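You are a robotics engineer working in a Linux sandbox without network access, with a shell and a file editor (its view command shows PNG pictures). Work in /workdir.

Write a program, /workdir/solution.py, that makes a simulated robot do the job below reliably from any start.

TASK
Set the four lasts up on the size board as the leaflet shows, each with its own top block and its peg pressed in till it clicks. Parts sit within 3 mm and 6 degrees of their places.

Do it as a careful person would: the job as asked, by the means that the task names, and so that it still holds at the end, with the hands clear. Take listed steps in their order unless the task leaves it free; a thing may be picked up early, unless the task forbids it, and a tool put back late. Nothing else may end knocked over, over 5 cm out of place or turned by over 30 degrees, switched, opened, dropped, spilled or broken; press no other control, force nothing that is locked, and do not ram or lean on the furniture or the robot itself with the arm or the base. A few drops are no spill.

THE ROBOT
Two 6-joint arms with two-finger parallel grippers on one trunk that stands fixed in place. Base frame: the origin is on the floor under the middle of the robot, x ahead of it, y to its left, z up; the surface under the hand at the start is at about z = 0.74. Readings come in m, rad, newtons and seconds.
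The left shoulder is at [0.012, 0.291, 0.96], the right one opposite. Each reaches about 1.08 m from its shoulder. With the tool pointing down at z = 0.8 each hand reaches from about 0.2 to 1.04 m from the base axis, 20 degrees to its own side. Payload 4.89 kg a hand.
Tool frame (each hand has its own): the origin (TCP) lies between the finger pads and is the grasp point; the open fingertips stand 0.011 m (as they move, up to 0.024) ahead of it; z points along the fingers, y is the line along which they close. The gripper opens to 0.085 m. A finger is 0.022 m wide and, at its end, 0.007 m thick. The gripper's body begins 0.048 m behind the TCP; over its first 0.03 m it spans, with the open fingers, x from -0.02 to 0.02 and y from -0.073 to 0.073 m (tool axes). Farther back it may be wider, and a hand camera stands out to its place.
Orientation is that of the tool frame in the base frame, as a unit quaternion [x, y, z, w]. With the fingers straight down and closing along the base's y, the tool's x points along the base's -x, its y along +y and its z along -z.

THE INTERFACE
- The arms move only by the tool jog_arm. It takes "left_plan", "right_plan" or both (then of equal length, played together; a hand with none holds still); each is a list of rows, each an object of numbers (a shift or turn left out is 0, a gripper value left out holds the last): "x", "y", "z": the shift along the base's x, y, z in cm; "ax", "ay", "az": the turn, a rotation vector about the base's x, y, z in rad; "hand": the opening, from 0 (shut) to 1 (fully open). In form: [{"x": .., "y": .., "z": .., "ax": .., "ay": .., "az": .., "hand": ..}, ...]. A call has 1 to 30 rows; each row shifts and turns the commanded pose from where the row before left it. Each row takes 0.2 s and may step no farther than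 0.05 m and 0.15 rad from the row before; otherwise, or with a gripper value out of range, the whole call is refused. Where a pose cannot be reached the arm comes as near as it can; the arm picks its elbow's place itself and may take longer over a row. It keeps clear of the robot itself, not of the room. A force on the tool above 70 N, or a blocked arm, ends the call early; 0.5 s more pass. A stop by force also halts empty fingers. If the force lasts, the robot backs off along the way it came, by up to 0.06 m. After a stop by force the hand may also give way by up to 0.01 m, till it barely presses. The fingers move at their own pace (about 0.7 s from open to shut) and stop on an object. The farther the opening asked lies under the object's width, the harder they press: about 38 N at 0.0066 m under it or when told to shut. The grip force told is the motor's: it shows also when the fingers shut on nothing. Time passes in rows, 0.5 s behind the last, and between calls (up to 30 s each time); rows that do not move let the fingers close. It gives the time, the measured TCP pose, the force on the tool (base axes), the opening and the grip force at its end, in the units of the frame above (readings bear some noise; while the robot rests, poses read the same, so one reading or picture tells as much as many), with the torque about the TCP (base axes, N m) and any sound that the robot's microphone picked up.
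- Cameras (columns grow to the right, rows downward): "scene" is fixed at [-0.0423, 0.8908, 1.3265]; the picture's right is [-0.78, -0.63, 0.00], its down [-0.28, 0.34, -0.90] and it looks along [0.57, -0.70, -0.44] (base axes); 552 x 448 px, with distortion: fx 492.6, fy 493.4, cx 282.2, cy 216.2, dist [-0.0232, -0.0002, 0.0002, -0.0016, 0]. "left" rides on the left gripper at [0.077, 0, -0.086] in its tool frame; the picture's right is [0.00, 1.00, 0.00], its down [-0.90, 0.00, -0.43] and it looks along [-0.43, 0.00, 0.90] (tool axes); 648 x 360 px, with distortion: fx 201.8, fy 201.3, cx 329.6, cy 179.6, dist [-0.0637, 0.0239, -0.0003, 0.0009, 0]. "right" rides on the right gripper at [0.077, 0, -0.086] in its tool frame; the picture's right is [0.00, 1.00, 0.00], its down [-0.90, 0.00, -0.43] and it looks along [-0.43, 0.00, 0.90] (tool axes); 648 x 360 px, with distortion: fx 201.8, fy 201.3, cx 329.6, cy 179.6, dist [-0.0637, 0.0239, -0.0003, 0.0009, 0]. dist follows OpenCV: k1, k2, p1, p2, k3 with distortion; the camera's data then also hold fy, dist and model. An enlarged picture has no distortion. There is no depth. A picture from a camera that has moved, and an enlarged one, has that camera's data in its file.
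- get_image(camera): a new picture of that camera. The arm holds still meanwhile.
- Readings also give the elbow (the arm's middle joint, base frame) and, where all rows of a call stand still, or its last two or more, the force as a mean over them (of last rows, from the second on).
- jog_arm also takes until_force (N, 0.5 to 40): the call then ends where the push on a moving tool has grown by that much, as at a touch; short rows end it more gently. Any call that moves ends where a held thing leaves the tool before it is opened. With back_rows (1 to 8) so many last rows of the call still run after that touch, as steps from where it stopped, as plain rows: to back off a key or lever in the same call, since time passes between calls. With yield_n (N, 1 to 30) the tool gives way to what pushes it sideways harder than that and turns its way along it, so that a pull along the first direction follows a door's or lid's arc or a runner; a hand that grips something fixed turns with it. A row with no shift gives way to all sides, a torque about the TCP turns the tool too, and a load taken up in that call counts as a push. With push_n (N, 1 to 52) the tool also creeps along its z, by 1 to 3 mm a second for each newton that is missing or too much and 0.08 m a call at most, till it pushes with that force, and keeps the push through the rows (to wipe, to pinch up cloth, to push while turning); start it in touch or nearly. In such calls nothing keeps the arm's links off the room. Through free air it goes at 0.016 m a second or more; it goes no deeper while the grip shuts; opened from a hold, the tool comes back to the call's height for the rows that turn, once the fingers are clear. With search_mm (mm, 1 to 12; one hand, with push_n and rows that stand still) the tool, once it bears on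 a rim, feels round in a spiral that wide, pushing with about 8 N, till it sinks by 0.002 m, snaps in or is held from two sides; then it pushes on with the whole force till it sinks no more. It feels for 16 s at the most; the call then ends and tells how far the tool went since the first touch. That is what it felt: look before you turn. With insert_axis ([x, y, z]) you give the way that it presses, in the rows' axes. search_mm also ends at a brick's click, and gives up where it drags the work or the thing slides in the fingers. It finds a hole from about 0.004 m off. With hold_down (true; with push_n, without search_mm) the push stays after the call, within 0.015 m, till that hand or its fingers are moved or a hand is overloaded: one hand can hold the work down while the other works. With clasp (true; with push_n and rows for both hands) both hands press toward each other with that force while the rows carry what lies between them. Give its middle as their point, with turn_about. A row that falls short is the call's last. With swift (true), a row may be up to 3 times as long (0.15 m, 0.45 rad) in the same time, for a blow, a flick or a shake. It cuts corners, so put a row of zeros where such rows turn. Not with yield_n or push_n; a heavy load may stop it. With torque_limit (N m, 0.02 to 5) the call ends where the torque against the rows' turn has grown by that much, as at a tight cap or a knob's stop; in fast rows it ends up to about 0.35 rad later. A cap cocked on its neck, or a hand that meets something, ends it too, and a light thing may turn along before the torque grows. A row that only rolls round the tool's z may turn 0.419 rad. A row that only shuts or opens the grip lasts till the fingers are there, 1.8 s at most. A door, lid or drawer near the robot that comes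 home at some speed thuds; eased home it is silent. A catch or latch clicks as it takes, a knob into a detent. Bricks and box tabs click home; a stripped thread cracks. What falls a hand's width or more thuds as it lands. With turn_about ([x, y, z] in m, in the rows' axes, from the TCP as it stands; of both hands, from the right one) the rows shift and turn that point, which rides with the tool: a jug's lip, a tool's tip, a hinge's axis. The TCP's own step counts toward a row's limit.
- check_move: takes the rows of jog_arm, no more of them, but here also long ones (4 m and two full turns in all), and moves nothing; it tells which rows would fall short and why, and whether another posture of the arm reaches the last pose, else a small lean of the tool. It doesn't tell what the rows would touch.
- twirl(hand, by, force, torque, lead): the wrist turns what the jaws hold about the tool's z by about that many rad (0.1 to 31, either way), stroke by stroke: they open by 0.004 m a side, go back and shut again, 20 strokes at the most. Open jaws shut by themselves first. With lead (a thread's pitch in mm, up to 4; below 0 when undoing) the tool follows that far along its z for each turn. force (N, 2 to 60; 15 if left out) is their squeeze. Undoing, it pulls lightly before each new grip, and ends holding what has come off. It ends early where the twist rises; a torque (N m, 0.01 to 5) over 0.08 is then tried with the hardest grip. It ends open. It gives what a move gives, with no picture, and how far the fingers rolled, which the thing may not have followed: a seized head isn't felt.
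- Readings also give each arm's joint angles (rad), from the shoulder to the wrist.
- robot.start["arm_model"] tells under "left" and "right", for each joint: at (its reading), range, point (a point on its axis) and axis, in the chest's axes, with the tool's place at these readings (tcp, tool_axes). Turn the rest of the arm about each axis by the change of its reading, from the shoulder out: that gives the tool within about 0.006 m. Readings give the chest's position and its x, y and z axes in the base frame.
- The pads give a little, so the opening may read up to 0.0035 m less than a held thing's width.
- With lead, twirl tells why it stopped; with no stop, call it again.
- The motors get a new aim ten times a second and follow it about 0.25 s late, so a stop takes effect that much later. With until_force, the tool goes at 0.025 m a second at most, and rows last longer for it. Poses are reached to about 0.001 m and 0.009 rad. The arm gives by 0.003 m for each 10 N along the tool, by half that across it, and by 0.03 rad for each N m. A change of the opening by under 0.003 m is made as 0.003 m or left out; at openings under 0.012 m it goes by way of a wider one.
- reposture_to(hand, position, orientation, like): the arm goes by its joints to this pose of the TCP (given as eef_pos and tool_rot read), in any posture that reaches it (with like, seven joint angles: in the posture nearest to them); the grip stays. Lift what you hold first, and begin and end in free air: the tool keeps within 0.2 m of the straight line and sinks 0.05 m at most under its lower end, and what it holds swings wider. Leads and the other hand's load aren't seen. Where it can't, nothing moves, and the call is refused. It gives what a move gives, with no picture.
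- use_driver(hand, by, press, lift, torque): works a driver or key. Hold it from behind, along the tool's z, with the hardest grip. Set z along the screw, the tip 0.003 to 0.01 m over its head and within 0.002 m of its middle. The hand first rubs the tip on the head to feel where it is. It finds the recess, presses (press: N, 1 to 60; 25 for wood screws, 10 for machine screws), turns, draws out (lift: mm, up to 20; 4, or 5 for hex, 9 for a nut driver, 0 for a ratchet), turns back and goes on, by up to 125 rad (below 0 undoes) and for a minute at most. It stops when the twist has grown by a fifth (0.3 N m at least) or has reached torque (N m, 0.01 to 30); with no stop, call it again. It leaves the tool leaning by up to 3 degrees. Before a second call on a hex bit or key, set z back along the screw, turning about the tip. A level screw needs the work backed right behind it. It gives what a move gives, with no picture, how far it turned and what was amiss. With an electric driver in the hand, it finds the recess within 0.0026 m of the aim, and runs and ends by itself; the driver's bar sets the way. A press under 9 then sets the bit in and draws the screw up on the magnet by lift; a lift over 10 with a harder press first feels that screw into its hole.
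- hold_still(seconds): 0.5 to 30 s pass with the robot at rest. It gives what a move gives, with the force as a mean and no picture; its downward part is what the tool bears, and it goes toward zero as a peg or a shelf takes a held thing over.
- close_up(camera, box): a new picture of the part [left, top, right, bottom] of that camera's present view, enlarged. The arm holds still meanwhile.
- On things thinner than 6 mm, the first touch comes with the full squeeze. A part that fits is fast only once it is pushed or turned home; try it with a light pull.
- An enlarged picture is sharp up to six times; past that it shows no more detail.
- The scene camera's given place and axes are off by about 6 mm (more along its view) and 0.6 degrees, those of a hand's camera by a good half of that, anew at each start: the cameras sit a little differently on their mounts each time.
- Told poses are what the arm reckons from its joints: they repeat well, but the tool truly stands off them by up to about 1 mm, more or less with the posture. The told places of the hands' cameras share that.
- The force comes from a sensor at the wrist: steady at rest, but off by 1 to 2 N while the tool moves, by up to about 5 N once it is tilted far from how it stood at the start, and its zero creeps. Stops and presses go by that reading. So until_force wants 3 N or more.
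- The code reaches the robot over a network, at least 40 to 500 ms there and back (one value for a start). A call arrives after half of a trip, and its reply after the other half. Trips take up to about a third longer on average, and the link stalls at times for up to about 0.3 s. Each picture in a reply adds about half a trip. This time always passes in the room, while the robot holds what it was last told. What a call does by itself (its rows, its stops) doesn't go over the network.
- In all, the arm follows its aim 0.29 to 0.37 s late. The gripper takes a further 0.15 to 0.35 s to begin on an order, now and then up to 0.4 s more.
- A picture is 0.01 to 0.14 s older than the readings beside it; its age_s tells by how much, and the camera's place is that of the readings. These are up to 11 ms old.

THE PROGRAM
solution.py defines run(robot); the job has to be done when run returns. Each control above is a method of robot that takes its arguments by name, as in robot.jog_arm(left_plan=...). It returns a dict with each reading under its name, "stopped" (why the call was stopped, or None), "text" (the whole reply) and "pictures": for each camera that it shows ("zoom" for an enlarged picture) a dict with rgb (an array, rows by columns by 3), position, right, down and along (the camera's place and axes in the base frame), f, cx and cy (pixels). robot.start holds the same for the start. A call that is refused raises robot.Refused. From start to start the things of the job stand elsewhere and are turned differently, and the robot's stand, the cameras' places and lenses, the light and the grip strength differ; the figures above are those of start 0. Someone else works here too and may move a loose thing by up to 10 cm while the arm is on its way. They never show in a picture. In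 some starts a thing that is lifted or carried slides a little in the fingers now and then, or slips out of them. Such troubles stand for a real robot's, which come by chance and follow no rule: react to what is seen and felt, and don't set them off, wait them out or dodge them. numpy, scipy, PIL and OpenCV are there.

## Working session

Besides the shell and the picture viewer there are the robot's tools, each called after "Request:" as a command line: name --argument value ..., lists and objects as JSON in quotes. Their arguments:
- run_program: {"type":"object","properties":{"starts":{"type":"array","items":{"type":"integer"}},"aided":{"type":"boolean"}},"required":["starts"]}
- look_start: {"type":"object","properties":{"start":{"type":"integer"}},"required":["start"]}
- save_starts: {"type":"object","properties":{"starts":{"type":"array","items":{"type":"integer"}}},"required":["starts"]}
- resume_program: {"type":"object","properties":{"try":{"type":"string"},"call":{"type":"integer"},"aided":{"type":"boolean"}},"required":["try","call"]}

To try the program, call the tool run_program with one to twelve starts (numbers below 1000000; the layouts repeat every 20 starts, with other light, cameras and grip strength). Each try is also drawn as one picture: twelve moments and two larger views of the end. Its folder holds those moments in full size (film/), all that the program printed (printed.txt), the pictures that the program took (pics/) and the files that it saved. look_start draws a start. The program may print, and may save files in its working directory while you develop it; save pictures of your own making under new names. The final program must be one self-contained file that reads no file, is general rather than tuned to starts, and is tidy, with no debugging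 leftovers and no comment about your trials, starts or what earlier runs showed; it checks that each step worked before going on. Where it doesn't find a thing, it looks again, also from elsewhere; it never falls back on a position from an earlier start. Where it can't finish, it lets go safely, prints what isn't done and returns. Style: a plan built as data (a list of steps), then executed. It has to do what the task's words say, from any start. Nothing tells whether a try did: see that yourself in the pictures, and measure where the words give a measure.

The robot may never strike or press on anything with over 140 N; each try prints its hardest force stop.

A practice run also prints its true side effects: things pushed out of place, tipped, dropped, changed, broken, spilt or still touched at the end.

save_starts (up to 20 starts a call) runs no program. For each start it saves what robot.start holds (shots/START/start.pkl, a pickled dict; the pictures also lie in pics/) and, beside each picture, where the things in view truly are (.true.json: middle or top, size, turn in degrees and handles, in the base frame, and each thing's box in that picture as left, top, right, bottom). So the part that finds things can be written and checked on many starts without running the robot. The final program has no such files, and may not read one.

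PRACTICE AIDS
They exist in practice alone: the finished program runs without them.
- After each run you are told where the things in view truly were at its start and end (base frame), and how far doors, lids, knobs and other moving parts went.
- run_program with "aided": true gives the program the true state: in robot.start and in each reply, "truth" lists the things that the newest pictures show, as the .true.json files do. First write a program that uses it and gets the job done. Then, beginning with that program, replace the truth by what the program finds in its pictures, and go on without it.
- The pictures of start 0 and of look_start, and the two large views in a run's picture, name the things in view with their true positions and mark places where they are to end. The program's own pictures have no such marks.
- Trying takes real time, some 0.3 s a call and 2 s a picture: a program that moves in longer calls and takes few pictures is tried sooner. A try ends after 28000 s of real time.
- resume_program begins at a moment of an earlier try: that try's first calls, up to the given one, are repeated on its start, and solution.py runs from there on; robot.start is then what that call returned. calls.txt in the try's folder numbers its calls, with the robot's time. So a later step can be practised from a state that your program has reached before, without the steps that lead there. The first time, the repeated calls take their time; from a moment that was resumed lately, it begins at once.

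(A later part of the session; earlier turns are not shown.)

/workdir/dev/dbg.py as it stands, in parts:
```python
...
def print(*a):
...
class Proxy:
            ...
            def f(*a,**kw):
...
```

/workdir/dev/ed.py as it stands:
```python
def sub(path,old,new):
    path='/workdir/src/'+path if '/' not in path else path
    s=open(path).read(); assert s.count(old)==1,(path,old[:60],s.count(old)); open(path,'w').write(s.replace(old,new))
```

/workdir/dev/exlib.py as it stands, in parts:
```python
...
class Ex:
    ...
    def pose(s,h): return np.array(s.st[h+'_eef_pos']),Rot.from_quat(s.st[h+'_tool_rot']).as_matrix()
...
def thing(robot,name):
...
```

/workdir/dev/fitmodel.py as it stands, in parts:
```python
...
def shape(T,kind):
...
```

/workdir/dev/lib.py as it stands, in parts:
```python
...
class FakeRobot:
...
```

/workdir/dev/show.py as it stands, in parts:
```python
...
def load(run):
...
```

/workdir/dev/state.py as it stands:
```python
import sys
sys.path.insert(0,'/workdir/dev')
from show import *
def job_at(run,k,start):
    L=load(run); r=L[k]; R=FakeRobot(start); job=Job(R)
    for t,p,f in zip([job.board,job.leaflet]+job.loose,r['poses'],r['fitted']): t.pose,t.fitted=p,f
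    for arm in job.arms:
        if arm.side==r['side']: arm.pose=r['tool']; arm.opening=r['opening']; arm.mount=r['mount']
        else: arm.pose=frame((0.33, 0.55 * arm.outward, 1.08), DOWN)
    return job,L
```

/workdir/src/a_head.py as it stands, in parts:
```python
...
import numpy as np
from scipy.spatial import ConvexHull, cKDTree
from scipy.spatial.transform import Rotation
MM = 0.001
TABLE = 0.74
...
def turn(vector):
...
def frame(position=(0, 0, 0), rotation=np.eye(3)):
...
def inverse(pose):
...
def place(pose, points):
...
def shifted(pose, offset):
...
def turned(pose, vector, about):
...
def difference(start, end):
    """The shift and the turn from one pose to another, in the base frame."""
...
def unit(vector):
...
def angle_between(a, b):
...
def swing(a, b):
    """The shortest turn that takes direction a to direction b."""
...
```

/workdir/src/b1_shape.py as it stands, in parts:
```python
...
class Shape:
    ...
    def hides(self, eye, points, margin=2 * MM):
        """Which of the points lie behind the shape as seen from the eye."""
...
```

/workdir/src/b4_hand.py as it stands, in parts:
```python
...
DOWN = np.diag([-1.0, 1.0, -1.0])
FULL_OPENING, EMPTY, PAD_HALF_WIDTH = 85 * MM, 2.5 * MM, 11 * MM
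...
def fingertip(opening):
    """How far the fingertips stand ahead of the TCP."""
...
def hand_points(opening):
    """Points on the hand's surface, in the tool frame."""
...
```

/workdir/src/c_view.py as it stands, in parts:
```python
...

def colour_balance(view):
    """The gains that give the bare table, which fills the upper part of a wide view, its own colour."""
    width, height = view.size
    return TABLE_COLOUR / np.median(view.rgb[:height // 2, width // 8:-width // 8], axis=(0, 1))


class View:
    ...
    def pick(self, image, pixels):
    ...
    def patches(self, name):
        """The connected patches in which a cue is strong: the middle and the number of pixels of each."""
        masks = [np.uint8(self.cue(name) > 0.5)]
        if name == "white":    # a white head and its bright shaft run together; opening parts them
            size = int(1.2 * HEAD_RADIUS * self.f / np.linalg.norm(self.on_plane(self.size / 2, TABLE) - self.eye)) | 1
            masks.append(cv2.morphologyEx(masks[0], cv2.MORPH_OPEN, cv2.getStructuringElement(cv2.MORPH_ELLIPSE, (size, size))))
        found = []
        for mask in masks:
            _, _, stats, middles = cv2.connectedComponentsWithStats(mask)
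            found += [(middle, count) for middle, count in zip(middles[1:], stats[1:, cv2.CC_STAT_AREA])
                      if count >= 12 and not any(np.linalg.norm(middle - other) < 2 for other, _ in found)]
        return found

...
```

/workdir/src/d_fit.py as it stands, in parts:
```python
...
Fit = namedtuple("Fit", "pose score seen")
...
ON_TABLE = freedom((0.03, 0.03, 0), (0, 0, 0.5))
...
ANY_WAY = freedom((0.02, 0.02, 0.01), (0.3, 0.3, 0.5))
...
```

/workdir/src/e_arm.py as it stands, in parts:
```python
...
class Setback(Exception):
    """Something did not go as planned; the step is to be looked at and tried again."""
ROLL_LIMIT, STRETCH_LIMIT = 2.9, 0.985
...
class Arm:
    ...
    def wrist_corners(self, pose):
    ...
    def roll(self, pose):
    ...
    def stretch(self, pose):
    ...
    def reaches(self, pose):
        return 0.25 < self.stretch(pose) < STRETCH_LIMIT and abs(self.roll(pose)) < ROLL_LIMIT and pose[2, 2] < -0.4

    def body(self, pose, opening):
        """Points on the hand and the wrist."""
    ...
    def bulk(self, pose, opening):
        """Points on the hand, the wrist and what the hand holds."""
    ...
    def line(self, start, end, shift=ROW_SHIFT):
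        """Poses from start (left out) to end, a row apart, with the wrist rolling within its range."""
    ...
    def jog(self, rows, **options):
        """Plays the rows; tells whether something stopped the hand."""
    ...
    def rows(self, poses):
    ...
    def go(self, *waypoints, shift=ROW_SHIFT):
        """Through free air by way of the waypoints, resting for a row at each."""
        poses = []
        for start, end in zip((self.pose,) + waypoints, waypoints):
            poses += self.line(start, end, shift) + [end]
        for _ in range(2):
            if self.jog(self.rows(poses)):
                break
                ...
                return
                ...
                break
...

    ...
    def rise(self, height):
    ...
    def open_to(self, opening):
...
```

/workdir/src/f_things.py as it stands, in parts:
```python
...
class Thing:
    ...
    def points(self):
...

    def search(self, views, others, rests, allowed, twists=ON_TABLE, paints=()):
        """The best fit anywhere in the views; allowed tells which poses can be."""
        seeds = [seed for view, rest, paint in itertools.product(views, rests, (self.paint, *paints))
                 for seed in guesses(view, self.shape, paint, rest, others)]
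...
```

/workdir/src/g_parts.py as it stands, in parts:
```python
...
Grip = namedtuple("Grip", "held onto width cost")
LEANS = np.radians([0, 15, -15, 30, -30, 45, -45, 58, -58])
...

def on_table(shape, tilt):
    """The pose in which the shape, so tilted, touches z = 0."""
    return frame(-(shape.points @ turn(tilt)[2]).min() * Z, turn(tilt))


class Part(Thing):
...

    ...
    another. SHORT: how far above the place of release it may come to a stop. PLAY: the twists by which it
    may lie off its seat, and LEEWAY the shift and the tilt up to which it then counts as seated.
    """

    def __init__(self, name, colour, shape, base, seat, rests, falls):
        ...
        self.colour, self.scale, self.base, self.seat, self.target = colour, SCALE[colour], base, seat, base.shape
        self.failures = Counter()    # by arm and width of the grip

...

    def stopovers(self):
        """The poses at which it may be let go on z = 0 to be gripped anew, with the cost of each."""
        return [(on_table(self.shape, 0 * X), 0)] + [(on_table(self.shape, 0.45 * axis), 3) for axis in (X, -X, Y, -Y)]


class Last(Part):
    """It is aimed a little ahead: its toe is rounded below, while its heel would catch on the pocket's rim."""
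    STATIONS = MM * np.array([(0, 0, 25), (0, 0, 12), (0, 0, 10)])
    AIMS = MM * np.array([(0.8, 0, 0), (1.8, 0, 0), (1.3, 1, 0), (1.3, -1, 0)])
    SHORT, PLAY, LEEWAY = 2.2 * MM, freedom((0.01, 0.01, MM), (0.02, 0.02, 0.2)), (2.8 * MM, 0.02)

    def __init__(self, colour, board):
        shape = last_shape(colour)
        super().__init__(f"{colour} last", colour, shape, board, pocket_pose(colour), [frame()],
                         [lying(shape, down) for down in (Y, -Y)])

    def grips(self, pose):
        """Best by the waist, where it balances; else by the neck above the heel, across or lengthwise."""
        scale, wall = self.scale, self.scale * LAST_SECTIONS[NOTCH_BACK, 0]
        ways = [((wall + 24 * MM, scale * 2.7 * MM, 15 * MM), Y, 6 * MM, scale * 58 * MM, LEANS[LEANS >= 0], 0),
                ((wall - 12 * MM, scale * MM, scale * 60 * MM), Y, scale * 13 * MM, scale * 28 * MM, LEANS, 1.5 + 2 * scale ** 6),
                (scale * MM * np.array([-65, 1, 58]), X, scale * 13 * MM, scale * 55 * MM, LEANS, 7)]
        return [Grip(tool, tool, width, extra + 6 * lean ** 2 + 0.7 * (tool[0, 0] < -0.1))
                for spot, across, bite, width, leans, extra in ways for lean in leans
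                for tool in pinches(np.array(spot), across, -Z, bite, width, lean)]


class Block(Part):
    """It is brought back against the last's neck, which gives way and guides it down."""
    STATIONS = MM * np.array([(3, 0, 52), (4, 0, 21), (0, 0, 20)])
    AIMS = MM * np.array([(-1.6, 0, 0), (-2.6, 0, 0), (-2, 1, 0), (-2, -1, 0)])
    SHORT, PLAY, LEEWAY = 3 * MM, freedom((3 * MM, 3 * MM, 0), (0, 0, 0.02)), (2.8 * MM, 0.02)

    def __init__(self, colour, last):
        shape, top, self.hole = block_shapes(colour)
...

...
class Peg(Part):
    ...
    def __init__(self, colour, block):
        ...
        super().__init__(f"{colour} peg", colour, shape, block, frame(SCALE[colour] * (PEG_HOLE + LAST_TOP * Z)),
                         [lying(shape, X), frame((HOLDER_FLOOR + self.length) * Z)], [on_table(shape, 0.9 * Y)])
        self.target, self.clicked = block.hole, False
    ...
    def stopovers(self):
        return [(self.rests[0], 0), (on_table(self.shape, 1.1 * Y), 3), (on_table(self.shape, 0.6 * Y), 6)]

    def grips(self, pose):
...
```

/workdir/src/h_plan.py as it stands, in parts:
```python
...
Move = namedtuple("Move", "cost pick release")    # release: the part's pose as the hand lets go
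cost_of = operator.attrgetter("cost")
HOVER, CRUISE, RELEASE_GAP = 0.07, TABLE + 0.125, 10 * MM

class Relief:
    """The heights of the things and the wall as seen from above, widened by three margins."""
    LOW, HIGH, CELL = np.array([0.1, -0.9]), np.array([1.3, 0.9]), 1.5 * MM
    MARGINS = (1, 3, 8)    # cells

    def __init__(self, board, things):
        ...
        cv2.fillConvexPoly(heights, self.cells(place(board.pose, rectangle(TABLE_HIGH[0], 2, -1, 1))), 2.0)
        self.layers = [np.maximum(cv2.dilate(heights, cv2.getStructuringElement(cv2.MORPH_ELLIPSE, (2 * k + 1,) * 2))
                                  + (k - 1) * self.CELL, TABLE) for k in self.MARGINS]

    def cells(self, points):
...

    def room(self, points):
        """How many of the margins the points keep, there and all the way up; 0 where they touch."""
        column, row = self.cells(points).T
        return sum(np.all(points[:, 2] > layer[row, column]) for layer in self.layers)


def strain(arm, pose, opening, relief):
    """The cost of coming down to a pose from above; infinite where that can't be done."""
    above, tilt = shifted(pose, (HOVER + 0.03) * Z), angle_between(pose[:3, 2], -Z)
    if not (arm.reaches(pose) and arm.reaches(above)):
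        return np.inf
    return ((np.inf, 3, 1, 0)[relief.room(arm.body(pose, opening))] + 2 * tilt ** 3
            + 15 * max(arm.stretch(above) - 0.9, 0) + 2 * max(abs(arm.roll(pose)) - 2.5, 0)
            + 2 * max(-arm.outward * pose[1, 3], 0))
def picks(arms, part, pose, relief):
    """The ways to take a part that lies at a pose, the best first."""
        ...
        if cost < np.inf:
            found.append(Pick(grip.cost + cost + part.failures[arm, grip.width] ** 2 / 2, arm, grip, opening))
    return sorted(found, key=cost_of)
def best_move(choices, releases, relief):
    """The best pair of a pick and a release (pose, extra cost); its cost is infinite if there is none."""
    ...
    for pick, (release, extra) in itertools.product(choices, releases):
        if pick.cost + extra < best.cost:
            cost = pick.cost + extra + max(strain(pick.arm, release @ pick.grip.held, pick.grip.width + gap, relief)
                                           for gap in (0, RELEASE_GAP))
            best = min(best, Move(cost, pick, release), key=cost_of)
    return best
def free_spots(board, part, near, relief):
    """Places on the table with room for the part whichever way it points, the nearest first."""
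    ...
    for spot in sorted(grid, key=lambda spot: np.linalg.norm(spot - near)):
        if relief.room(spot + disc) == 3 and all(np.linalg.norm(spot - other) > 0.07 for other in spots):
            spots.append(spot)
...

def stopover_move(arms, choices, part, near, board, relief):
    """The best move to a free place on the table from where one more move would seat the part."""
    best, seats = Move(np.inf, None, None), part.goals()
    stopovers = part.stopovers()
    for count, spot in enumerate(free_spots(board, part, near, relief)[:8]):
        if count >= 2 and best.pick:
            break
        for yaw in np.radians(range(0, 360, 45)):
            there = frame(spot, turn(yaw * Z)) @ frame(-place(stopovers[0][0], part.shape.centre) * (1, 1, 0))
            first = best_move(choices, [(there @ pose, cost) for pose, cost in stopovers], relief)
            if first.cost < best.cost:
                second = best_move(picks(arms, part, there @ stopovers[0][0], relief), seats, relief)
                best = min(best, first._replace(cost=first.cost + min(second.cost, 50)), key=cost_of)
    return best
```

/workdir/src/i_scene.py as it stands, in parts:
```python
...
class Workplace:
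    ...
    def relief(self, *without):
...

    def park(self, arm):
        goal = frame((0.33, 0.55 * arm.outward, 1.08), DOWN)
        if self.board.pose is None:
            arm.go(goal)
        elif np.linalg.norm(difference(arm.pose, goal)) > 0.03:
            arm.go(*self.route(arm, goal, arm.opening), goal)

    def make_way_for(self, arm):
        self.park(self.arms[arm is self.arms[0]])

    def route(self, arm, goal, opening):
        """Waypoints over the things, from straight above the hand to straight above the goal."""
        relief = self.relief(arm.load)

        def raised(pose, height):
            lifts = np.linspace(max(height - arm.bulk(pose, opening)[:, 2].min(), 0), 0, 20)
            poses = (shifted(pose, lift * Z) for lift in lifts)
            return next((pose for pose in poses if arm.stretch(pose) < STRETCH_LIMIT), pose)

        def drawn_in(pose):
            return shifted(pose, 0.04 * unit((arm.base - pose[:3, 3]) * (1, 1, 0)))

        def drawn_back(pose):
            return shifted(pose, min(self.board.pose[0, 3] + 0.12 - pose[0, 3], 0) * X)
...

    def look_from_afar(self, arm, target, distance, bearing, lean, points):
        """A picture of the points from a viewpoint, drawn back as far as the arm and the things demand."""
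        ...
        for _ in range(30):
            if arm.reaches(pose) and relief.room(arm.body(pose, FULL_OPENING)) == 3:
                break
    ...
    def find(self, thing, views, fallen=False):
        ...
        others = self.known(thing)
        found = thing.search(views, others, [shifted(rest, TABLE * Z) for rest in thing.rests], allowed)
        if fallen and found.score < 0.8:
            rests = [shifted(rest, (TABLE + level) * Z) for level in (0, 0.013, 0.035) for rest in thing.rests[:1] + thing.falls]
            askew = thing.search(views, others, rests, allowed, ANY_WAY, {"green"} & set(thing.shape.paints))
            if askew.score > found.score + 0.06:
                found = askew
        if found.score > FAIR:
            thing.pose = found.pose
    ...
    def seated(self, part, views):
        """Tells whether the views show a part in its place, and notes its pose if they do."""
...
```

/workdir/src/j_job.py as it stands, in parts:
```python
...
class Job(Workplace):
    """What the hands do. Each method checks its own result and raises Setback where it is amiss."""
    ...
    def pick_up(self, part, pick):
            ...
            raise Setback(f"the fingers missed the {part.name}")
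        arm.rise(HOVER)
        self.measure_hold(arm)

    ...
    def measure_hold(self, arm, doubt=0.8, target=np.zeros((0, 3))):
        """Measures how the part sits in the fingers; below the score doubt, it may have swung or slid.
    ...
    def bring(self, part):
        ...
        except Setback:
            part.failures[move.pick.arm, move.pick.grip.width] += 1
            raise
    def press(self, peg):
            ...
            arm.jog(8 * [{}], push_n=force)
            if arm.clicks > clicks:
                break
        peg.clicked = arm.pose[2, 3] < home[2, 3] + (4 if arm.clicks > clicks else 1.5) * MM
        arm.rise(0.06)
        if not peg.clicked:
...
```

View /workdir/pics/a.png

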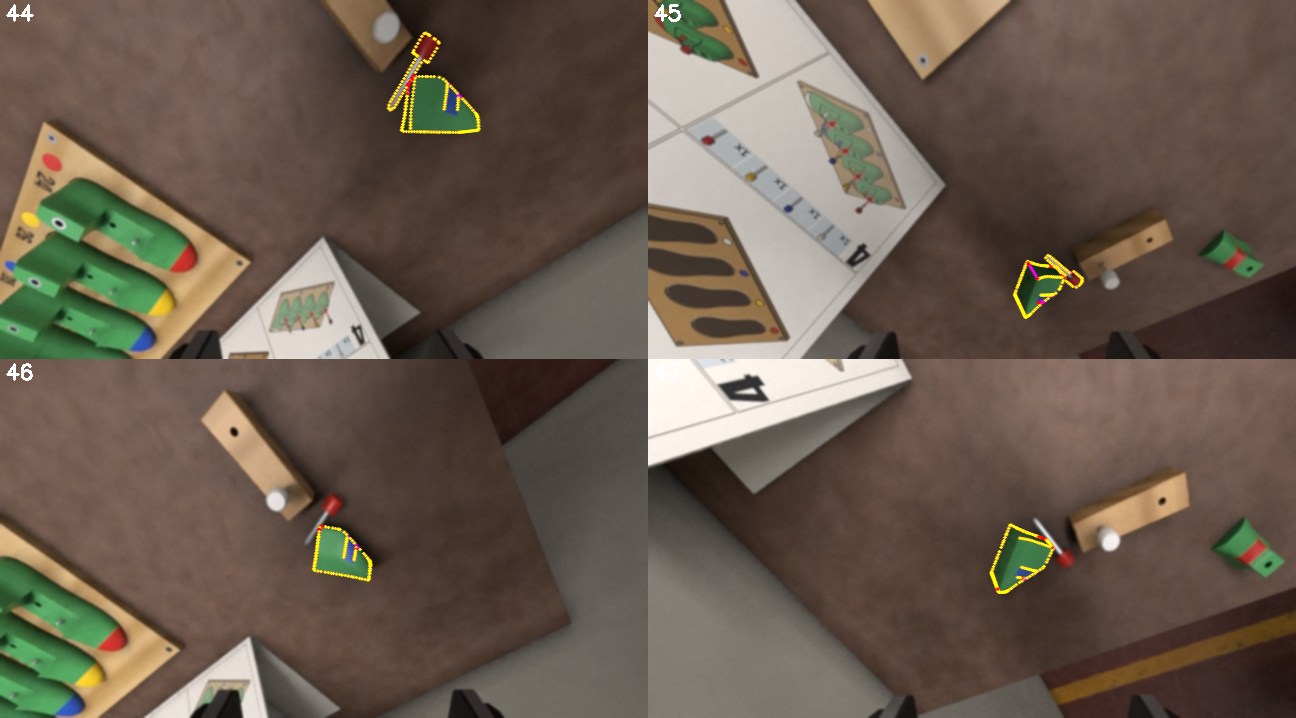

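```bash
cd /workdir && cp -r src src_018 && cat > /tmp/e.py <<'EOF'
import sys; sys.path.insert(0,'dev')
from ed import sub
# parts
sub('g_parts.py','''def on_table(shape, tilt):
    """The pose in which the shape, so tilted, touches z = 0."""
    return frame(-(shape.points @ turn(tilt)[2]).min() * Z, turn(tilt))
''','''def on_table(shape, rotation):
    """The pose in which the shape, so turned, touches z = 0 and has its centre over the origin."""
    return frame(-np.r_[rotation[:2] @ shape.centre, (shape.points @ rotation[2]).min()], rotation)
''')
sub('g_parts.py','''    may lie off its seat, and LEEWAY the shift and the tilt up to which it then counts as seated.
''','''    may lie off its seat, and LEEWAY the shift and the tilt up to which it then counts as seated.
    HOLDS: spots between opposite faces (mm, on the largest size), each with the axis across them.
''')
sub('g_parts.py','''    def stopovers(self):
        """The poses at which it may be let go on z = 0 to be gripped anew, with the cost of each."""
        return [(on_table(self.shape, 0 * X), 0)] + [(on_table(self.shape, 0.45 * axis), 3) for axis in (X, -X, Y, -Y)]
''','''    def stopovers(self):
        """For each way it can rest, upright first: that pose on z = 0 and those from which it settles
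        into it, with their costs."""
        tilts = [(0 * X, 0)] + [(angle * axis, 9 * angle) for angle in (0.3, 0.6) for axis in (X, -X, Y, -Y)]
        return [[(on_table(self.shape, turn(tilt) @ rest[:3, :3]), cost) for tilt, cost in tilts]
                for rest in self.rests + self.falls]

    def grips(self, pose):
        """The ways in which it can be held, as it lies at a pose."""
        return self.upright_grips() if pose[2, 2] > 0.95 else self.upright_grips() + list(self.rescues(pose))

    def rescues(self, pose):
        """Grips on a part that has fallen over: at one of its HOLDS, or else just across its middle."""
        up, skin = pose[2, :3], np.vstack([self.shape.skin, self.shape.points])
        ways = [(self.scale * MM * np.array(spot), across, lean, 0)
                for spot, across in self.HOLDS if abs(across @ up) < 0.5 for lean in LEANS]
        ways += [(self.shape.centre + lift * up, turn(yaw * Z)[0] @ pose[:3, :3], 0, 12)
                 for yaw in np.radians(range(0, 180, 15)) for lift in (0, 10 * MM)]
        for (spot, across, lean, cost), bite in itertools.product(ways, (10 * MM, 5 * MM)):
            along = turn(lean * across) @ unit(np.cross(across, np.cross(across, up)))
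            axes = np.stack([np.cross(across, along), across, along], axis=1)
            x, y, z = ((skin - spot) @ axes).T
            y = y[(np.abs(x) < PAD_HALF_WIDTH) & (np.abs(y) < FULL_OPENING / 2) & (bite - 0.04 < z) & (z < bite)]
            if len(y) < 10 or (width := np.ptp(y)) > FULL_OPENING - 18 * MM:
                continue
            tool = frame(spot + (y.min() + width / 2) * across + (bite - fingertip(width)) * along, axes)
            for tool in (tool, tool @ frame(rotation=turn(np.pi * Z))):
                shut, ajar = (place(tool, hand_points(round(width + spare, 3))) for spare in (0, 10 * MM))
                if (shut @ up).min() > (skin @ up).min() + 2 * MM and not self.shape.hides(10 * up, ajar, 0).any():
                    yield Grip(tool, tool, width, cost + 100 * width - 300 * bite + 3)
''')
sub('g_parts.py','''(0.02, 0.02, 0.2)), (2.8 * MM, 0.02)
''','''(0.02, 0.02, 0.2)), (2.8 * MM, 0.02)
    HOLDS = (((-65, 1, 50), X), ((-65, 1, 58), X), ((-12, 12, 16), Z), ((-12, -8, 16), Z), ((-12, 2, 14), Y))
''')
sub('g_parts.py','''for down in (Y, -Y)])

    def grips(self, pose):''','''for down in (Y, -Y, 0.4 * X + Z)])

    def upright_grips(self):''')
sub('g_parts.py','''(0, 0, 0.02)), (2.8 * MM, 0.02)
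''','''(0, 0, 0.02)), (2.8 * MM, 0.02)
    HOLDS = (((-7, 2, 40), X), ((-7, 13, 40), X), ((-7, -9, 40), X), ((-20, 2, 38), Y), ((-5, 2, 48), Y))
''')
sub('g_parts.py','''    def grips(self, pose):
        """Across the ridge''','''    def upright_grips(self):
        """Across the ridge''')
sub('g_parts.py','[on_table(shape, 0.9 * Y)])','[on_table(shape, turn(0.9 * Y))])')
sub('g_parts.py','''        return [(self.rests[0], 0), (on_table(self.shape, 1.1 * Y), 3), (on_table(self.shape, 0.6 * Y), 6)]
''','''        tilts = ((self.rests[0][:3, :3], 0), (turn(1.1 * Y), 3), (turn(0.6 * Y), 6))
        return [[(on_table(self.shape, tilt @ turn(spin * Z)), cost)
                 for tilt, cost in tilts for spin in np.radians(range(0, 360, 30))]]
''')
sub('g_parts.py','''Counter()    # by arm and width of the grip''','''Counter()    # by arm and the grip's width in cm''')
# plan
sub('h_plan.py','''HOVER, CRUISE, RELEASE_GAP = 0.07, TABLE + 0.125, 10 * MM''','''HOVER, RELEASE_GAP = 0.07, 10 * MM
CRUISE, CARRY = 0.125, 0.04    # heights over the table of an empty hand and of a load''')
sub('h_plan.py','''widened by three margins."""''','''widened by one margin after another."""''')
sub('h_plan.py','MARGINS = (1, 3, 8)    # cells','MARGINS = (1, 2, 5, 8)    # cells')
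sub('h_plan.py','''        self.layers = [np.maximum(cv2.dilate(heights, cv2.getStructuringElement(cv2.MORPH_ELLIPSE, (2 * k + 1,) * 2))
                                  + (k - 1) * self.CELL, TABLE) for k in self.MARGINS]
''','''        self.layers, heights = [], heights - self.CELL
        for margin in self.MARGINS:
            heights = cv2.dilate(heights, disc_kernel(2 * margin + 1)) + margin * self.CELL
            self.layers.append(np.maximum(heights, TABLE))
''')
sub('h_plan.py','''    def room(self, points):
        """How many of the margins the points keep, there and all the way up; 0 where they touch."""
        column, row = self.cells(points).T
        return sum(np.all(points[:, 2] > layer[row, column]) for layer in self.layers)
''','''    def under(self, points):
        """For each margin, the height at each point."""
        column, row = self.cells(points).T
        return np.array([layer[row, column] for layer in self.layers])

    def room(self, points):
        """How many of the margins the points keep, there and all the way up; 0 where they touch."""
        return np.all(points[:, 2] > self.under(points), axis=1).sum()
''')
sub('h_plan.py','''    above, tilt = shifted(pose, (HOVER + 0.03) * Z), angle_between(pose[:3, 2], -Z)
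    if not (arm.reaches(pose) and arm.reaches(above)):
        return np.inf
    return ((np.inf, 3, 1, 0)[relief.room(arm.body(pose, opening))] + 2 * tilt ** 3
''','''    above = shifted(pose, (HOVER + 0.03) * Z)
    if not (arm.reaches(pose) and arm.reaches(above)):
        return np.inf
    return ((np.inf, 3, 1, 0, 0)[relief.room(arm.body(pose, opening))] + 2 * np.arccos(min(-pose[2, 2], 1)) ** 3
''')
sub('e_arm.py','''        return 0.25 < self.stretch(pose) < STRETCH_LIMIT and abs(self.roll(pose)) < ROLL_LIMIT and pose[2, 2] < -0.4''','''        return pose[2, 2] < -0.4 and 0.25 < self.stretch(pose) < STRETCH_LIMIT and abs(self.roll(pose)) < ROLL_LIMIT''')
sub('h_plan.py','''part.failures[arm, grip.width] ** 2 / 2''','''part.failures[arm, round(grip.width, 2)] ** 2 / 2''')
sub('j_job.py','''move.pick.grip.width] += 1''','''round(move.pick.grip.width, 2)] += 1''')
sub('h_plan.py','''        if pick.cost + extra < best.cost:
            cost = pick.cost + extra + max(strain(pick.arm, release @ pick.grip.held, pick.grip.width + gap, relief)
                                           for gap in (0, RELEASE_GAP))
''','''        _, across, along = release[2, :3] @ pick.grip.held[:3, :3]
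        if pick.cost + extra < best.cost and along < -0.4 and abs(across) < 0.5:    # no finger is left under it
            cost = pick.cost + extra + max(strain(pick.arm, release @ pick.grip.held, pick.grip.width + gap, relief)
                                           for gap in (0, RELEASE_GAP))
''')
sub('h_plan.py','relief.room(spot + disc) == 3','relief.room(spot + disc) >= 3')
s=open('src/h_plan.py').read(); i=s.index('def stopover_move')
s=s[:i]+'''def stopover_move(arms, choices, part, near, board, relief):
    """The best move to a free place on the table from where one more move would seat the part.
    Where a part can't well be stood up from where it lies, it is first laid where it can."""
    best, spots = Move(np.inf, None, None), free_spots(board, part, near, relief)[:8]
    upright, *fallen = part.stopovers()

    def at(spot, releases):
        return [[(frame(spot, turn(yaw * Z)) @ pose, cost) for pose, cost in releases] for yaw in YAWS]

    for ways in ([upright], fallen):
        for count, spot in enumerate(spots):
            if best.cost < (0, 0, 15, 20, 30, 40, 50, 50)[count] or ways is fallen and best.cost < 22 + 4 * count:
                break
            goals = [(pose, cost + 5) for pose, cost in sum(at(spot, upright), [])] if ways is fallen else part.goals()
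            for releases in (releases for way in ways for releases in at(spot, way)):
                first = best_move(choices, releases, relief)
                if first.cost + 8 * (ways is fallen) < best.cost:
                    second = best_move(picks(arms, part, releases[0][0], relief), goals, relief)
                    best = min(best, first._replace(cost=first.cost + min(second.cost, 50)), key=cost_of)
    return best


'''
s=s.replace('HOVER, RELEASE_GAP','YAWS = np.radians(range(0, 360, 45))\nHOVER, RELEASE_GAP',1)
open('src/h_plan.py','w').write(s)
sub('c_view.py','''def colour_balance(''','''def disc_kernel(size):
    return cv2.getStructuringElement(cv2.MORPH_ELLIPSE, (size, size))


def colour_balance(''')
sub('c_view.py','cv2.getStructuringElement(cv2.MORPH_ELLIPSE, (size, size))))','disc_kernel(size)))')
# arm
sub('e_arm.py','''        """Through free air by way of the waypoints, resting for a row at each."""
        poses = []
        for start, end in zip((self.pose,) + waypoints, waypoints):
            poses += self.line(start, end, shift) + [end]
        for _ in range(2):
            if self.jog(self.rows(poses)):''','''        """Through free air by way of the waypoints; it rests for a row at one that is named twice."""
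        poses = [pose for leg in zip((self.pose,) + waypoints, waypoints) for pose in self.line(*leg, shift)]
        for _ in range(2):
            if self.jog(self.rows(poses + poses[-1:])):''')
s=open('src/i_scene.py').read(); i=s.index('    def park('); j=s.index('    def look_from_afar')
s=s[:i]+'''    def park(self, arm):
        goal = frame((0.33, 0.55 * arm.outward, 1.08), DOWN)
        if self.board.pose is None:
            arm.go(goal)
        elif np.linalg.norm(difference(arm.pose, goal)) > 0.03:
            self.follow_route(arm, goal)

    def make_way_for(self, arm):
        self.park(self.arms[arm is self.arms[0]])

    def follow_route(self, arm, goal, opening=None):
        """Up, over the things and down to the goal; the fingers take the opening on the way."""
        route = best_route(arm, goal, max(arm.opening, opening or 0), self.board, self.relief(arm.load))
        if opening is not None and abs(opening - arm.opening) > 2 * MM:
            arm.go(route[0])
            arm.open_to(opening)
        arm.go(route[0], *route, route[-1], goal)

    def travel(self, arm, goal, opening=None):
        self.make_way_for(arm)
        self.follow_route(arm, goal, opening)

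'''+s[j:]
s=s.replace('FULL_OPENING)) == 3','FULL_OPENING)) >= 3')
open('src/i_scene.py','w').write(s)
open('src/h_plan.py','a').write('''def lifted_path(arm, waypoints, opening, relief, layer, floor):
    """The path through the waypoints, lifted in one hump as far as a layer of the relief and a least height
    over the table demand, and its cost. A load costs by how far it could fall and whether onto something."""
    path = waypoints[:1] + [pose for leg in zip(waypoints, waypoints[1:]) for pose in arm.line(*leg, 0.03)]
    bulks = [arm.bulk(pose, opening) for pose in path]
    own = np.array([pose[2, 3] for pose in path])
    lifts = [(np.maximum(relief.under(bulk)[layer], TABLE + floor) - bulk[:, 2]).max() for bulk in bulks]
    needed = maximum_filter1d(own + np.maximum(lifts, 0), 3)
    heights = np.minimum(np.maximum.accumulate(needed), np.maximum.accumulate(needed[::-1])[::-1])
    path = [shifted(pose, lift * Z) for pose, lift in zip(path, heights - own)]
    if heights.max() > 1.4 or max(map(arm.stretch, path)) > STRETCH_LIMIT + 0.008:
        return np.inf, path
    cost = np.sum(heights - TABLE + 10 * np.maximum([0.25 - arm.wrist_corners(pose)[:, 0].min() for pose in path], 0))
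    if arm.load:
        cost += 0.5 * np.sum(relief.under(np.array([pose[:3, 3] for pose in path]))[-1] > TABLE + 0.045)
    return cost, path


def best_route(arm, goal, opening, board, relief):
    """Poses that lead over the things from straight above the hand to straight above the goal:
    straight there, a little nearer to the shoulder, or round by the near side of the board."""
    def drawn_in(pose):
        return shifted(pose, 0.04 * unit((arm.base - pose[:3, 3]) * (1, 1, 0)))

    def drawn_back(pose, x):
        return shifted(pose, min(board.pose[0, 3] + x - pose[0, 3], 0) * X)

    ends = arm.pose, goal
    detours = [[], [drawn_in(pose) for pose in ends], [drawn_back(pose, 0.12) for pose in ends]]
    detours += [[drawn_back(pose, x) for pose in ends[first:]] for x in (-0.05, -0.11) for first in (0, 1) if arm.load]
    for layer, floor in ((3, CRUISE), (3, CARRY), (2, CARRY), (0, 0))[bool(arm.load):]:
        cost, path = min((lifted_path(arm, [arm.pose, *detour, goal], opening, relief, layer, floor)
                          for detour in detours), key=operator.itemgetter(0))
        if cost < np.inf:
            return path
    raise Setback(f"there is no free way for the {arm.side} hand")


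''')
sub('a_head.py','from scipy.spatial import ConvexHull, cKDTree','from scipy.ndimage import maximum_filter1d\nfrom scipy.spatial import ConvexHull')
sub('j_job.py','''        arm.rise(HOVER)
        self.measure_hold(arm)''','''        arm.rise(CARRY)
        self.measure_hold(arm)''')
sub('j_job.py','''            if arm.clicks > clicks:
                break
''','''            if arm.clicks > clicks:
                arm.jog(4 * [{}], push_n=force)
                break
''')
sub('i_scene.py','''        found = thing.search(views, others, [shifted(rest, TABLE * Z) for rest in thing.rests], allowed)
        if fallen and found.score < 0.8:
            rests = [shifted(rest, (TABLE + level) * Z) for level in (0, 0.013, 0.035) for rest in thing.rests[:1] + thing.falls]
            askew = thing.search(views, others, rests, allowed, ANY_WAY, {"green"} & set(thing.shape.paints))
            if askew.score > found.score + 0.06:
                found = askew
''','''        ways = [(thing.rests, (0,), ON_TABLE), (thing.falls, (0,), ON_TABLE),
                (thing.rests[:1] + thing.falls, (0, 0.013, 0.035), ANY_WAY)]
        found = Fit(None, 0.0, 0.0)
        for rests, levels, twists in ways if fallen else ways[:1]:
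            if found.score < 0.8:
                rests = [shifted(rest, (TABLE + level) * Z) for level in levels for rest in rests]
                other = thing.search(views, others, rests, allowed, twists, fallen)
                if other.score > found.score + 0.06:
                    found = other
''')
sub('f_things.py','''twists=ON_TABLE, paints=()):
        """The best fit anywhere in the views; allowed tells which poses can be."""
        seeds = [seed for view, rest, paint in itertools.product(views, rests, (self.paint, *paints))''','''twists=ON_TABLE, fallen=False):
        """The best fit anywhere in the views; allowed tells which poses can be."""
        paints = [self.paint] + ["green"] * (fallen and "green" in self.shape.paints)
        seeds = [seed for view, rest, paint in itertools.product(views, rests, paints)''')
EOF
python3 /tmp/e.py; grep -n cKDTree src/*.py
cat > /tmp/t1.py <<'EOF'
import sys; sys.path.insert(0,'/workdir/dev')
from state import *
def plan_for(job,part):
    t=time.time(); rel=job.relief(part); ch=picks(job.arms,part,part.pose,rel)
    m=d=best_move(ch,part.goals(),rel)
    if d.cost>5: m=min(d,stopover_move(job.arms,ch,part,part.centre,job.board,rel),key=cost_of)
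    if not m.pick: print('NONE',len(ch),time.time()-t); return
    g=m.pick.grip
    print(part.name,len(ch),'direct' if m is d else 'stop',m.pick.arm.side,'cost %.1f/%.1f w %.0f'%(m.pick.cost,m.cost,g.width*1000),'axis',g.held[:3,1].round(1),'tilts %d %d'%tuple(np.degrees([angle_between((part.pose@g.onto)[:3,2],-Z),angle_between((m.release@g.held)[:3,2],-Z)])),'up',m.release[2,:3].round(2),place(m.release,part.shape.centre).round(2),'%.1fs'%(time.time()-t))
    return m if m is not d else None
def settle(part,pose):
    rest=max(part.rests+part.falls,key=lambda r:r[2,:3]@pose[2,:3])
    R=swing(pose[:3,:3]@rest[2,:3],Z)@pose[:3,:3]
    return shifted(on_table(part.shape,R),np.r_[place(pose,part.shape.centre)[:2],TABLE])
if __name__=='__main__':
  for run,s,idx in (('018_start49',49,5),('018_start45',45,2)):
    job,L=job_at(run,-1,s); part=job.parts[idx]
    part.pose=[f for r in L[-3:] for f in r['fits'] if f[0]=='find'][-1][2]
    while (m:=plan_for(job,part)): part.pose=settle(part,m.release)
EOF
python3 /tmp/t1.py
```

```text
blue top block 96 stop left cost 7.0/12.9 w 57 axis [1. 0. 0.] tilts 30 54 up [ 0.   -0.3   0.96] [0.81 0.34 0.76] 2.9s
blue top block 120 direct left cost 0.5/1.5 w 35 axis [0. 1. 0.] tilts 0 0 up [0. 0. 1.] [0.73 0.   0.8 ] 0.4s
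yellow last 75 stop left cost 4.3/18.8 w 27 axis [-0.  0. -1.] tilts 13 13 up [ 0.08  0.97 -0.23] [0.37 0.34 0.77] 10.3s
yellow last 61 direct left cost 7.4/9.5 w 49 axis [-1. -0.  0.] tilts 45 58 up [0. 0. 1.] [0.57 0.09 0.77] 2.9s
```

```bash
cd /workdir && cat > dev/falltest.py <<'EOF'
import sys; sys.path.insert(0,'/workdir/dev'); sys.path.insert(0,'/tmp')
from state import *
cache=pickle.load(open('/workdir/dev/poses.pkl','rb'))
def settle(part,pose):
    rest=max(part.rests+part.falls,key=lambda r:r[2,:3]@pose[2,:3])
    R=swing(pose[:3,:3]@rest[2,:3],Z)@pose[:3,:3]
    return shifted(on_table(part.shape,R),np.r_[place(pose,part.shape.centre)[:2],TABLE])
def plan_for(job,part):
    rel=job.relief(part); ch=picks(job.arms,part,part.pose,rel)
    m=d=best_move(ch,part.goals(),rel)
    if d.cost>5: m=min(d,stopover_move(job.arms,ch,part,part.centre,job.board,rel),key=cost_of)
    if not m.pick: return None,'NONE(%d)'%len(ch)
    g=m.pick.grip
    return (m if m is not d else None),'[%s %.0f %s%.0f %d/%d%s]'%(m.pick.arm.side[0],m.cost,'XYZ'[np.argmax(abs(g.held[:3,1]))] if abs(g.held[:3,1]).max()>0.98 else '?',g.width*1000,*np.degrees([angle_between((part.pose@g.onto)[:3,2],-Z),angle_between((m.release@g.held)[:3,2],-Z)]),' D' if m is d else ' z%.1f'%m.release[2,2])
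for seed in range(int(sys.argv[1]),int(sys.argv[2])):
    rng=np.random.default_rng(seed); n=20+seed%20; job=Job(FakeRobot(n))
    for t,p in zip([job.board,job.leaflet]+job.holders+job.parts,cache[n]): t.pose=p
    k=rng.integers(8); part=job.parts[k]
    for p in job.parts[:k]: p.pose=p.home
    a,b=part.centre,place(part.home,part.shape.centre); rel=job.relief(part); c=rng.integers(len(part.falls))
    while True:
        u=rng.random(); spot=(a*u+b*(1-u)+rng.normal(size=3)*0.03)*(1,1,0)+TABLE*Z
        part.pose=frame(spot,turn(rng.random()*6.3*Z))@on_table(part.shape,part.falls[c][:3,:3])
        if rel.room(part.points+MM*Z): break
    t=time.time(); out=[]
    for _ in range(5):
        m,s=plan_for(job,part); out.append(s)
        if not m: break
        part.pose=settle(part,m.release)
    print(seed,part.name.replace('top ',''),c,spot[:2].round(2),*out,'%.0fs'%(time.time()-t),flush=True)
EOF
(python3 dev/falltest.py 0 20 > /tmp/f1.txt 2>&1 &) ; timeout 560 python3 dev/falltest.py 20 40 > /tmp/f2.txt 2>&1; sleep 10; cat /tmp/f1.txt /tmp/f2.txt
```

```text
0 yellow block 2 [ 0.73 -0.17] [r 10 Y38 29/42 z1.0] [r 2 Y33 0/0 D] 7s
1 red last 1 [ 0.38 -0.43] [r 14 X45 15/53 z0.8] [r 1 Y46 0/0 D] 5s
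2 yellow block 1 [ 0.67 -0.17] [r 24 X53 15/15 z-0.2] [r 9 X53 56/45 z1.0] [r 1 Y33 0/0 D] 23s
3 yellow block 0 [ 0.6  -0.16] [r 8 X53 56/45 z1.0] [r 1 Y33 0/0 D] 11s
4 blue block 3 [0.74 0.33] [l 16 Y43 45/63 z0.8] [l 1 Y35 0/0 D] 8s
5 blue block 3 [0.7  0.29] [l 14 Y43 58/50 z0.8] [l 1 Y35 0/0 D] 5s
6 red last 1 [ 0.59 -0.26] [r 14 X45 15/53 z0.8] [r 1 Y46 0/0 D] 4s
7 red block 2 [0.85 0.26] [l 10 Y34 45/44 z1.0] [l 3 Y30 0/0 D] 9s
8 blue block 1 [0.82 0.1 ] [l 29 ?42 0/0 z-0.2] [l 8 X57 56/45 z1.0] [l 1 Y35 0/0 D] 22s
9 red last 2 [ 0.72 -0.25] [r 43 ?60 0/47 z-0.7] [r 15 X45 15/53 z0.8] [l 2 Y46 0/0 D] 209s
10 yellow block 3 [ 0.92 -0.11] NONE(0) 0s
11 blue last 0 [ 0.82 -0.17] [r 14 X53 30/56 z1.0] [l 2 Y54 14/14 D] 8s
12 white block 1 [ 0.83 -0.31] [r 15 X61 15/52 z0.8] [r 2 Y38 0/0 D] 5s
13 red block 3 [0.77 0.43] [l 21 Y36 0/0 z-0.8] [l 15 Y36 58/50 z0.8] [l 3 Y30 0/0 D] 27s
20 red block 1 [0.74 0.34] [l 12 X48 45/39 z1.0] [l 3 Y30 0/0 D] 7s
21 yellow last 2 [0.54 0.15] [l 39 ?62 0/47 z-0.7] [l 10 X49 45/58 D] 123s
22 yellow block 1 [ 0.68 -0.17] [r 18 X53 15/52 z0.8] [r 1 Y33 0/0 D] 9s
23 white last 2 [0.62 0.39] [l 56 Y58 0/0 z-0.9] [l 56 Y58 0/0 z-0.9] [l 56 Y58 0/0 z-0.9] [l 56 Y58 0/0 z-0.9] [l 56 Y58 0/0 z-0.9] 198s
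24 red last 0 [ 0.53 -0.21] [r 15 X45 15/54 z0.8] [r 1 Y46 0/0 D] 4s
25 white block 0 [ 0.59 -0.46] [r 8 X61 56/45 z1.0] [r 2 Y38 0/0 D] 5s
26 yellow block 1 [ 0.64 -0.26] [r 11 X53 43/40 z1.0] [r 1 Y33 0/0 D] 11s
```

```bash
cd /workdir && pkill -f falltest; cat > /tmp/e.py <<'EOF'
import sys; sys.path.insert(0,'dev')
from ed import sub
s=open('src/h_plan.py').read(); i=s.index('def stopover_move'); j=s.index('def lifted_path')
s=s[:i]+'''def stopover_move(arms, choices, part, near, board, relief):
    """The best move to a free place on the table: upright, so that one more move seats the part,
    or else lying so that one more move stands it up."""
    best, (upright, *fallen) = Move(np.inf, None, None), part.stopovers()

    def placings(spot, ways):
        return [[(frame(spot, turn(yaw * Z)) @ pose, cost) for pose, cost in way] for way in ways for yaw in YAWS]

    def bettered(best, options, goals, extra):
        for releases in options:
            first = best_move(choices, releases, relief)
            if first.cost + 2 * extra < best.cost:
                second = best_move(picks(arms, part, releases[0][0], relief), goals, relief)
                best = min(best, first._replace(cost=first.cost + extra + min(second.cost, 50)), key=cost_of)
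        return best

    for count, spot in enumerate(free_spots(board, part, near, relief)[:8]):
        if count >= 2 and best.cost < 15 * count:
            break
        standing = placings(spot, [upright])
        best = bettered(best, standing, part.goals(), 0)
        if best.cost > 22 and best_move(choices, sum(standing, []), relief).cost > 18:
            best = bettered(best, placings(spot, fallen), sum(standing, []), 5)
    return best


'''+s[j:]
open('src/h_plan.py','w').write(s)
sub('g_parts.py','''        tilts = [(0 * X, 0)] + [(angle * axis, 9 * angle) for angle in (0.3, 0.6) for axis in (X, -X, Y, -Y)]
        return [[(on_table(self.shape, turn(tilt) @ rest[:3, :3]), cost) for tilt, cost in tilts]
                for rest in self.rests + self.falls]
''','''        def ways(rest, angles):
            tilts = [0 * X] + [angle * axis for angle in angles for axis in (X, -X, Y, -Y)]
            return [(on_table(self.shape, turn(tilt) @ rest[:3, :3]), 9 * np.linalg.norm(tilt)) for tilt in tilts]

        return [ways(self.rests[0], (0.3, 0.6))] + [ways(rest, (0.45, 0.9)) for rest in self.falls]
''')
EOF
python3 /tmp/e.py
cat > dev/drop.py <<'EOF'

# forced drops, for practice only
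import zlib
DROPPED=set(); _pi=Job.put_in
def put_in(self,arm,release):
    global RNG
    if not DROPPED: RNG=np.random.default_rng(zlib.crc32(np.uint8(arm.wide.rgb).tobytes()))
    part=arm.load
    if part.name not in DROPPED and RNG.random()<DROP[type(part).__name__]:
        DROPPED.add(part.name)
        goal=part.base.pose@frame(part.STATIONS[0])@part.seat@inverse(part.home)@release@inverse(arm.hold)
        self.make_way_for(arm); rel=self.relief(part); route=best_route(arm,goal,arm.opening,self.board,rel)
        for _ in range(50):
            p=route[int(RNG.uniform(*WHERE)*len(route))]; a=RNG.random()*6.3; 
            p=turned(shifted(p,RNG.uniform(*HIGH)*Z),RNG.uniform(*TILT)*np.array([np.cos(a),np.sin(a),0]),p[:3,3])
            if arm.reaches(p) and rel.room(arm.bulk(p,arm.opening+0.02))>=2 and arm.bulk(p,0.05)[:,2].min()>TABLE+0.01: break
        else: return _pi(self,arm,release)
        self.travel(arm,p); print('  DROP',part.name,p[:3,3].round(2)); arm.open_to(arm.opening+0.02)
        raise Setback('forced')
    DROPPED.add(part.name)
    return _pi(self,arm,release)
Job.put_in=put_in
EOF
cat > dev/d1.py <<'EOF'
DROP={'Last':0.7,'Block':0.7,'Peg':0.0}; WHERE=(0,0.5); HIGH=(0.02,0.08); TILT=(0.5,1.0)
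EOF
cat dev/build.py; (timeout 300 python3 dev/falltest.py 9 11 > /tmp/f1.txt 2>&1 &) ; timeout 300 python3 dev/falltest.py 21 24 > /tmp/f2.txt 2>&1; cat /tmp/f1.txt /tmp/f2.txt
```

```text
import glob,sys
parts=[open(f).read().strip('\n') for f in sorted(glob.glob('/workdir/src/*.py'))]+[open(f).read().strip('\n') for f in sys.argv[1:]]
open('/workdir/solution.py','w').write('\n\n\n'.join(parts)+'\n')
```

```bash
cd /workdir && ps aux | grep -c falltest; ps aux --sort=-%cpu | head -5 | cut -c1-150; ls dev/drop.py dev/d1.py; grep -n "bettered" src/h_plan.py | head -2
```

```text
1
USER       PID %CPU %MEM    VSZ   RSS TTY      STAT START   TIME COMMAND
root         1  0.3  0.3  65428 13356 ?        S<Ll 10:39   0:44 /process_api --firecracker-init --addr 0.0.0.0:2024 --max-ws-buffer-size 32768 --bloc
root      1407  0.2  0.0      0     0 ?        I    11:12   0:26 [kdamond.0]
root      4323  0.0  0.0      0     0 ?        I    13:18   0:00 [kworker/0:1-virtio_vsock]
dev/d1.py
dev/drop.py
96:    def bettered(best, options, goals, extra):
108:        best = bettered(best, standing, part.goals(), 0)
```

```bash
cd /workdir && timeout 200 python3 -m cProfile -s cumtime dev/falltest.py 2 3 | head -32 | cut -c1-150
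```

```text
2 yellow block 1 [ 0.67 -0.17] [r 23 X53 15/15 z-0.2] [r 8 X53 56/45 z1.0] [r 1 Y33 0/0 D] 33s
         30480835 function calls (30419059 primitive calls) in 34.427 seconds

   Ordered by: cumulative time

   ncalls  tottime  percall  cumtime  percall filename:lineno(function)
    420/1    0.004    0.000   34.442   34.442 {built-in method builtins.exec}
        1    0.003    0.003   34.442   34.442 falltest.py:1(<module>)
        3    0.000    0.000   33.419   11.140 falltest.py:8(plan_for)
        2    0.000    0.000   30.696   15.348 h_plan.py:88(stopover_move)
        6    0.003    0.001   30.598    5.100 h_plan.py:96(bettered)
    61296    0.386    0.000   28.116    0.000 h_plan.py:44(strain)
       29    0.081    0.003   24.012    0.828 h_plan.py:54(picks)
62791/42448    0.056    0.000   20.277    0.000 {built-in method builtins.min}
    67552    0.166    0.000   20.230    0.000 h_plan.py:58(<genexpr>)
   222809    2.170    0.000   17.908    0.000 e_arm.py:39(wrist)
    92879    0.131    0.000   12.621    0.000 e_arm.py:63(reaches)
   129485    0.735    0.000   11.919    0.000 e_arm.py:47(wrist_corners)
   241909    3.507    0.000   11.644    0.000 numeric.py:1556(cross)
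   100622    0.247    0.000   10.043    0.000 e_arm.py:60(stretch)
      127    1.117    0.009    9.230    0.073 h_plan.py:65(best_move)
93979/68419    0.032    0.000    8.118    0.000 {built-in method builtins.max}
    15948    0.040    0.000    8.091    0.001 h_plan.py:71(<genexpr>)
    93324    0.635    0.000    7.961    0.000 e_arm.py:51(roll)
   725727    1.959    0.000    7.386    0.000 numeric.py:1482(moveaxis)
    29245    0.365    0.000    5.013    0.000 h_plan.py:39(room)
  1451500    2.920    0.000    4.579    0.000 numeric.py:1420(normalize_axis_tuple)
    29245    2.582    0.000    4.289    0.000 h_plan.py:34(under)
    28863    0.405    0.000    4.112    0.000 e_arm.py:66(body)
       29    0.002    0.000    3.618    0.125 g_parts.py:67(grips)
     3244    0.209    0.000    3.248    0.001 g_parts.py:71(rescues)
   555886    1.699    0.000    2.991    0.000 _linalg.py:2623(norm)
```

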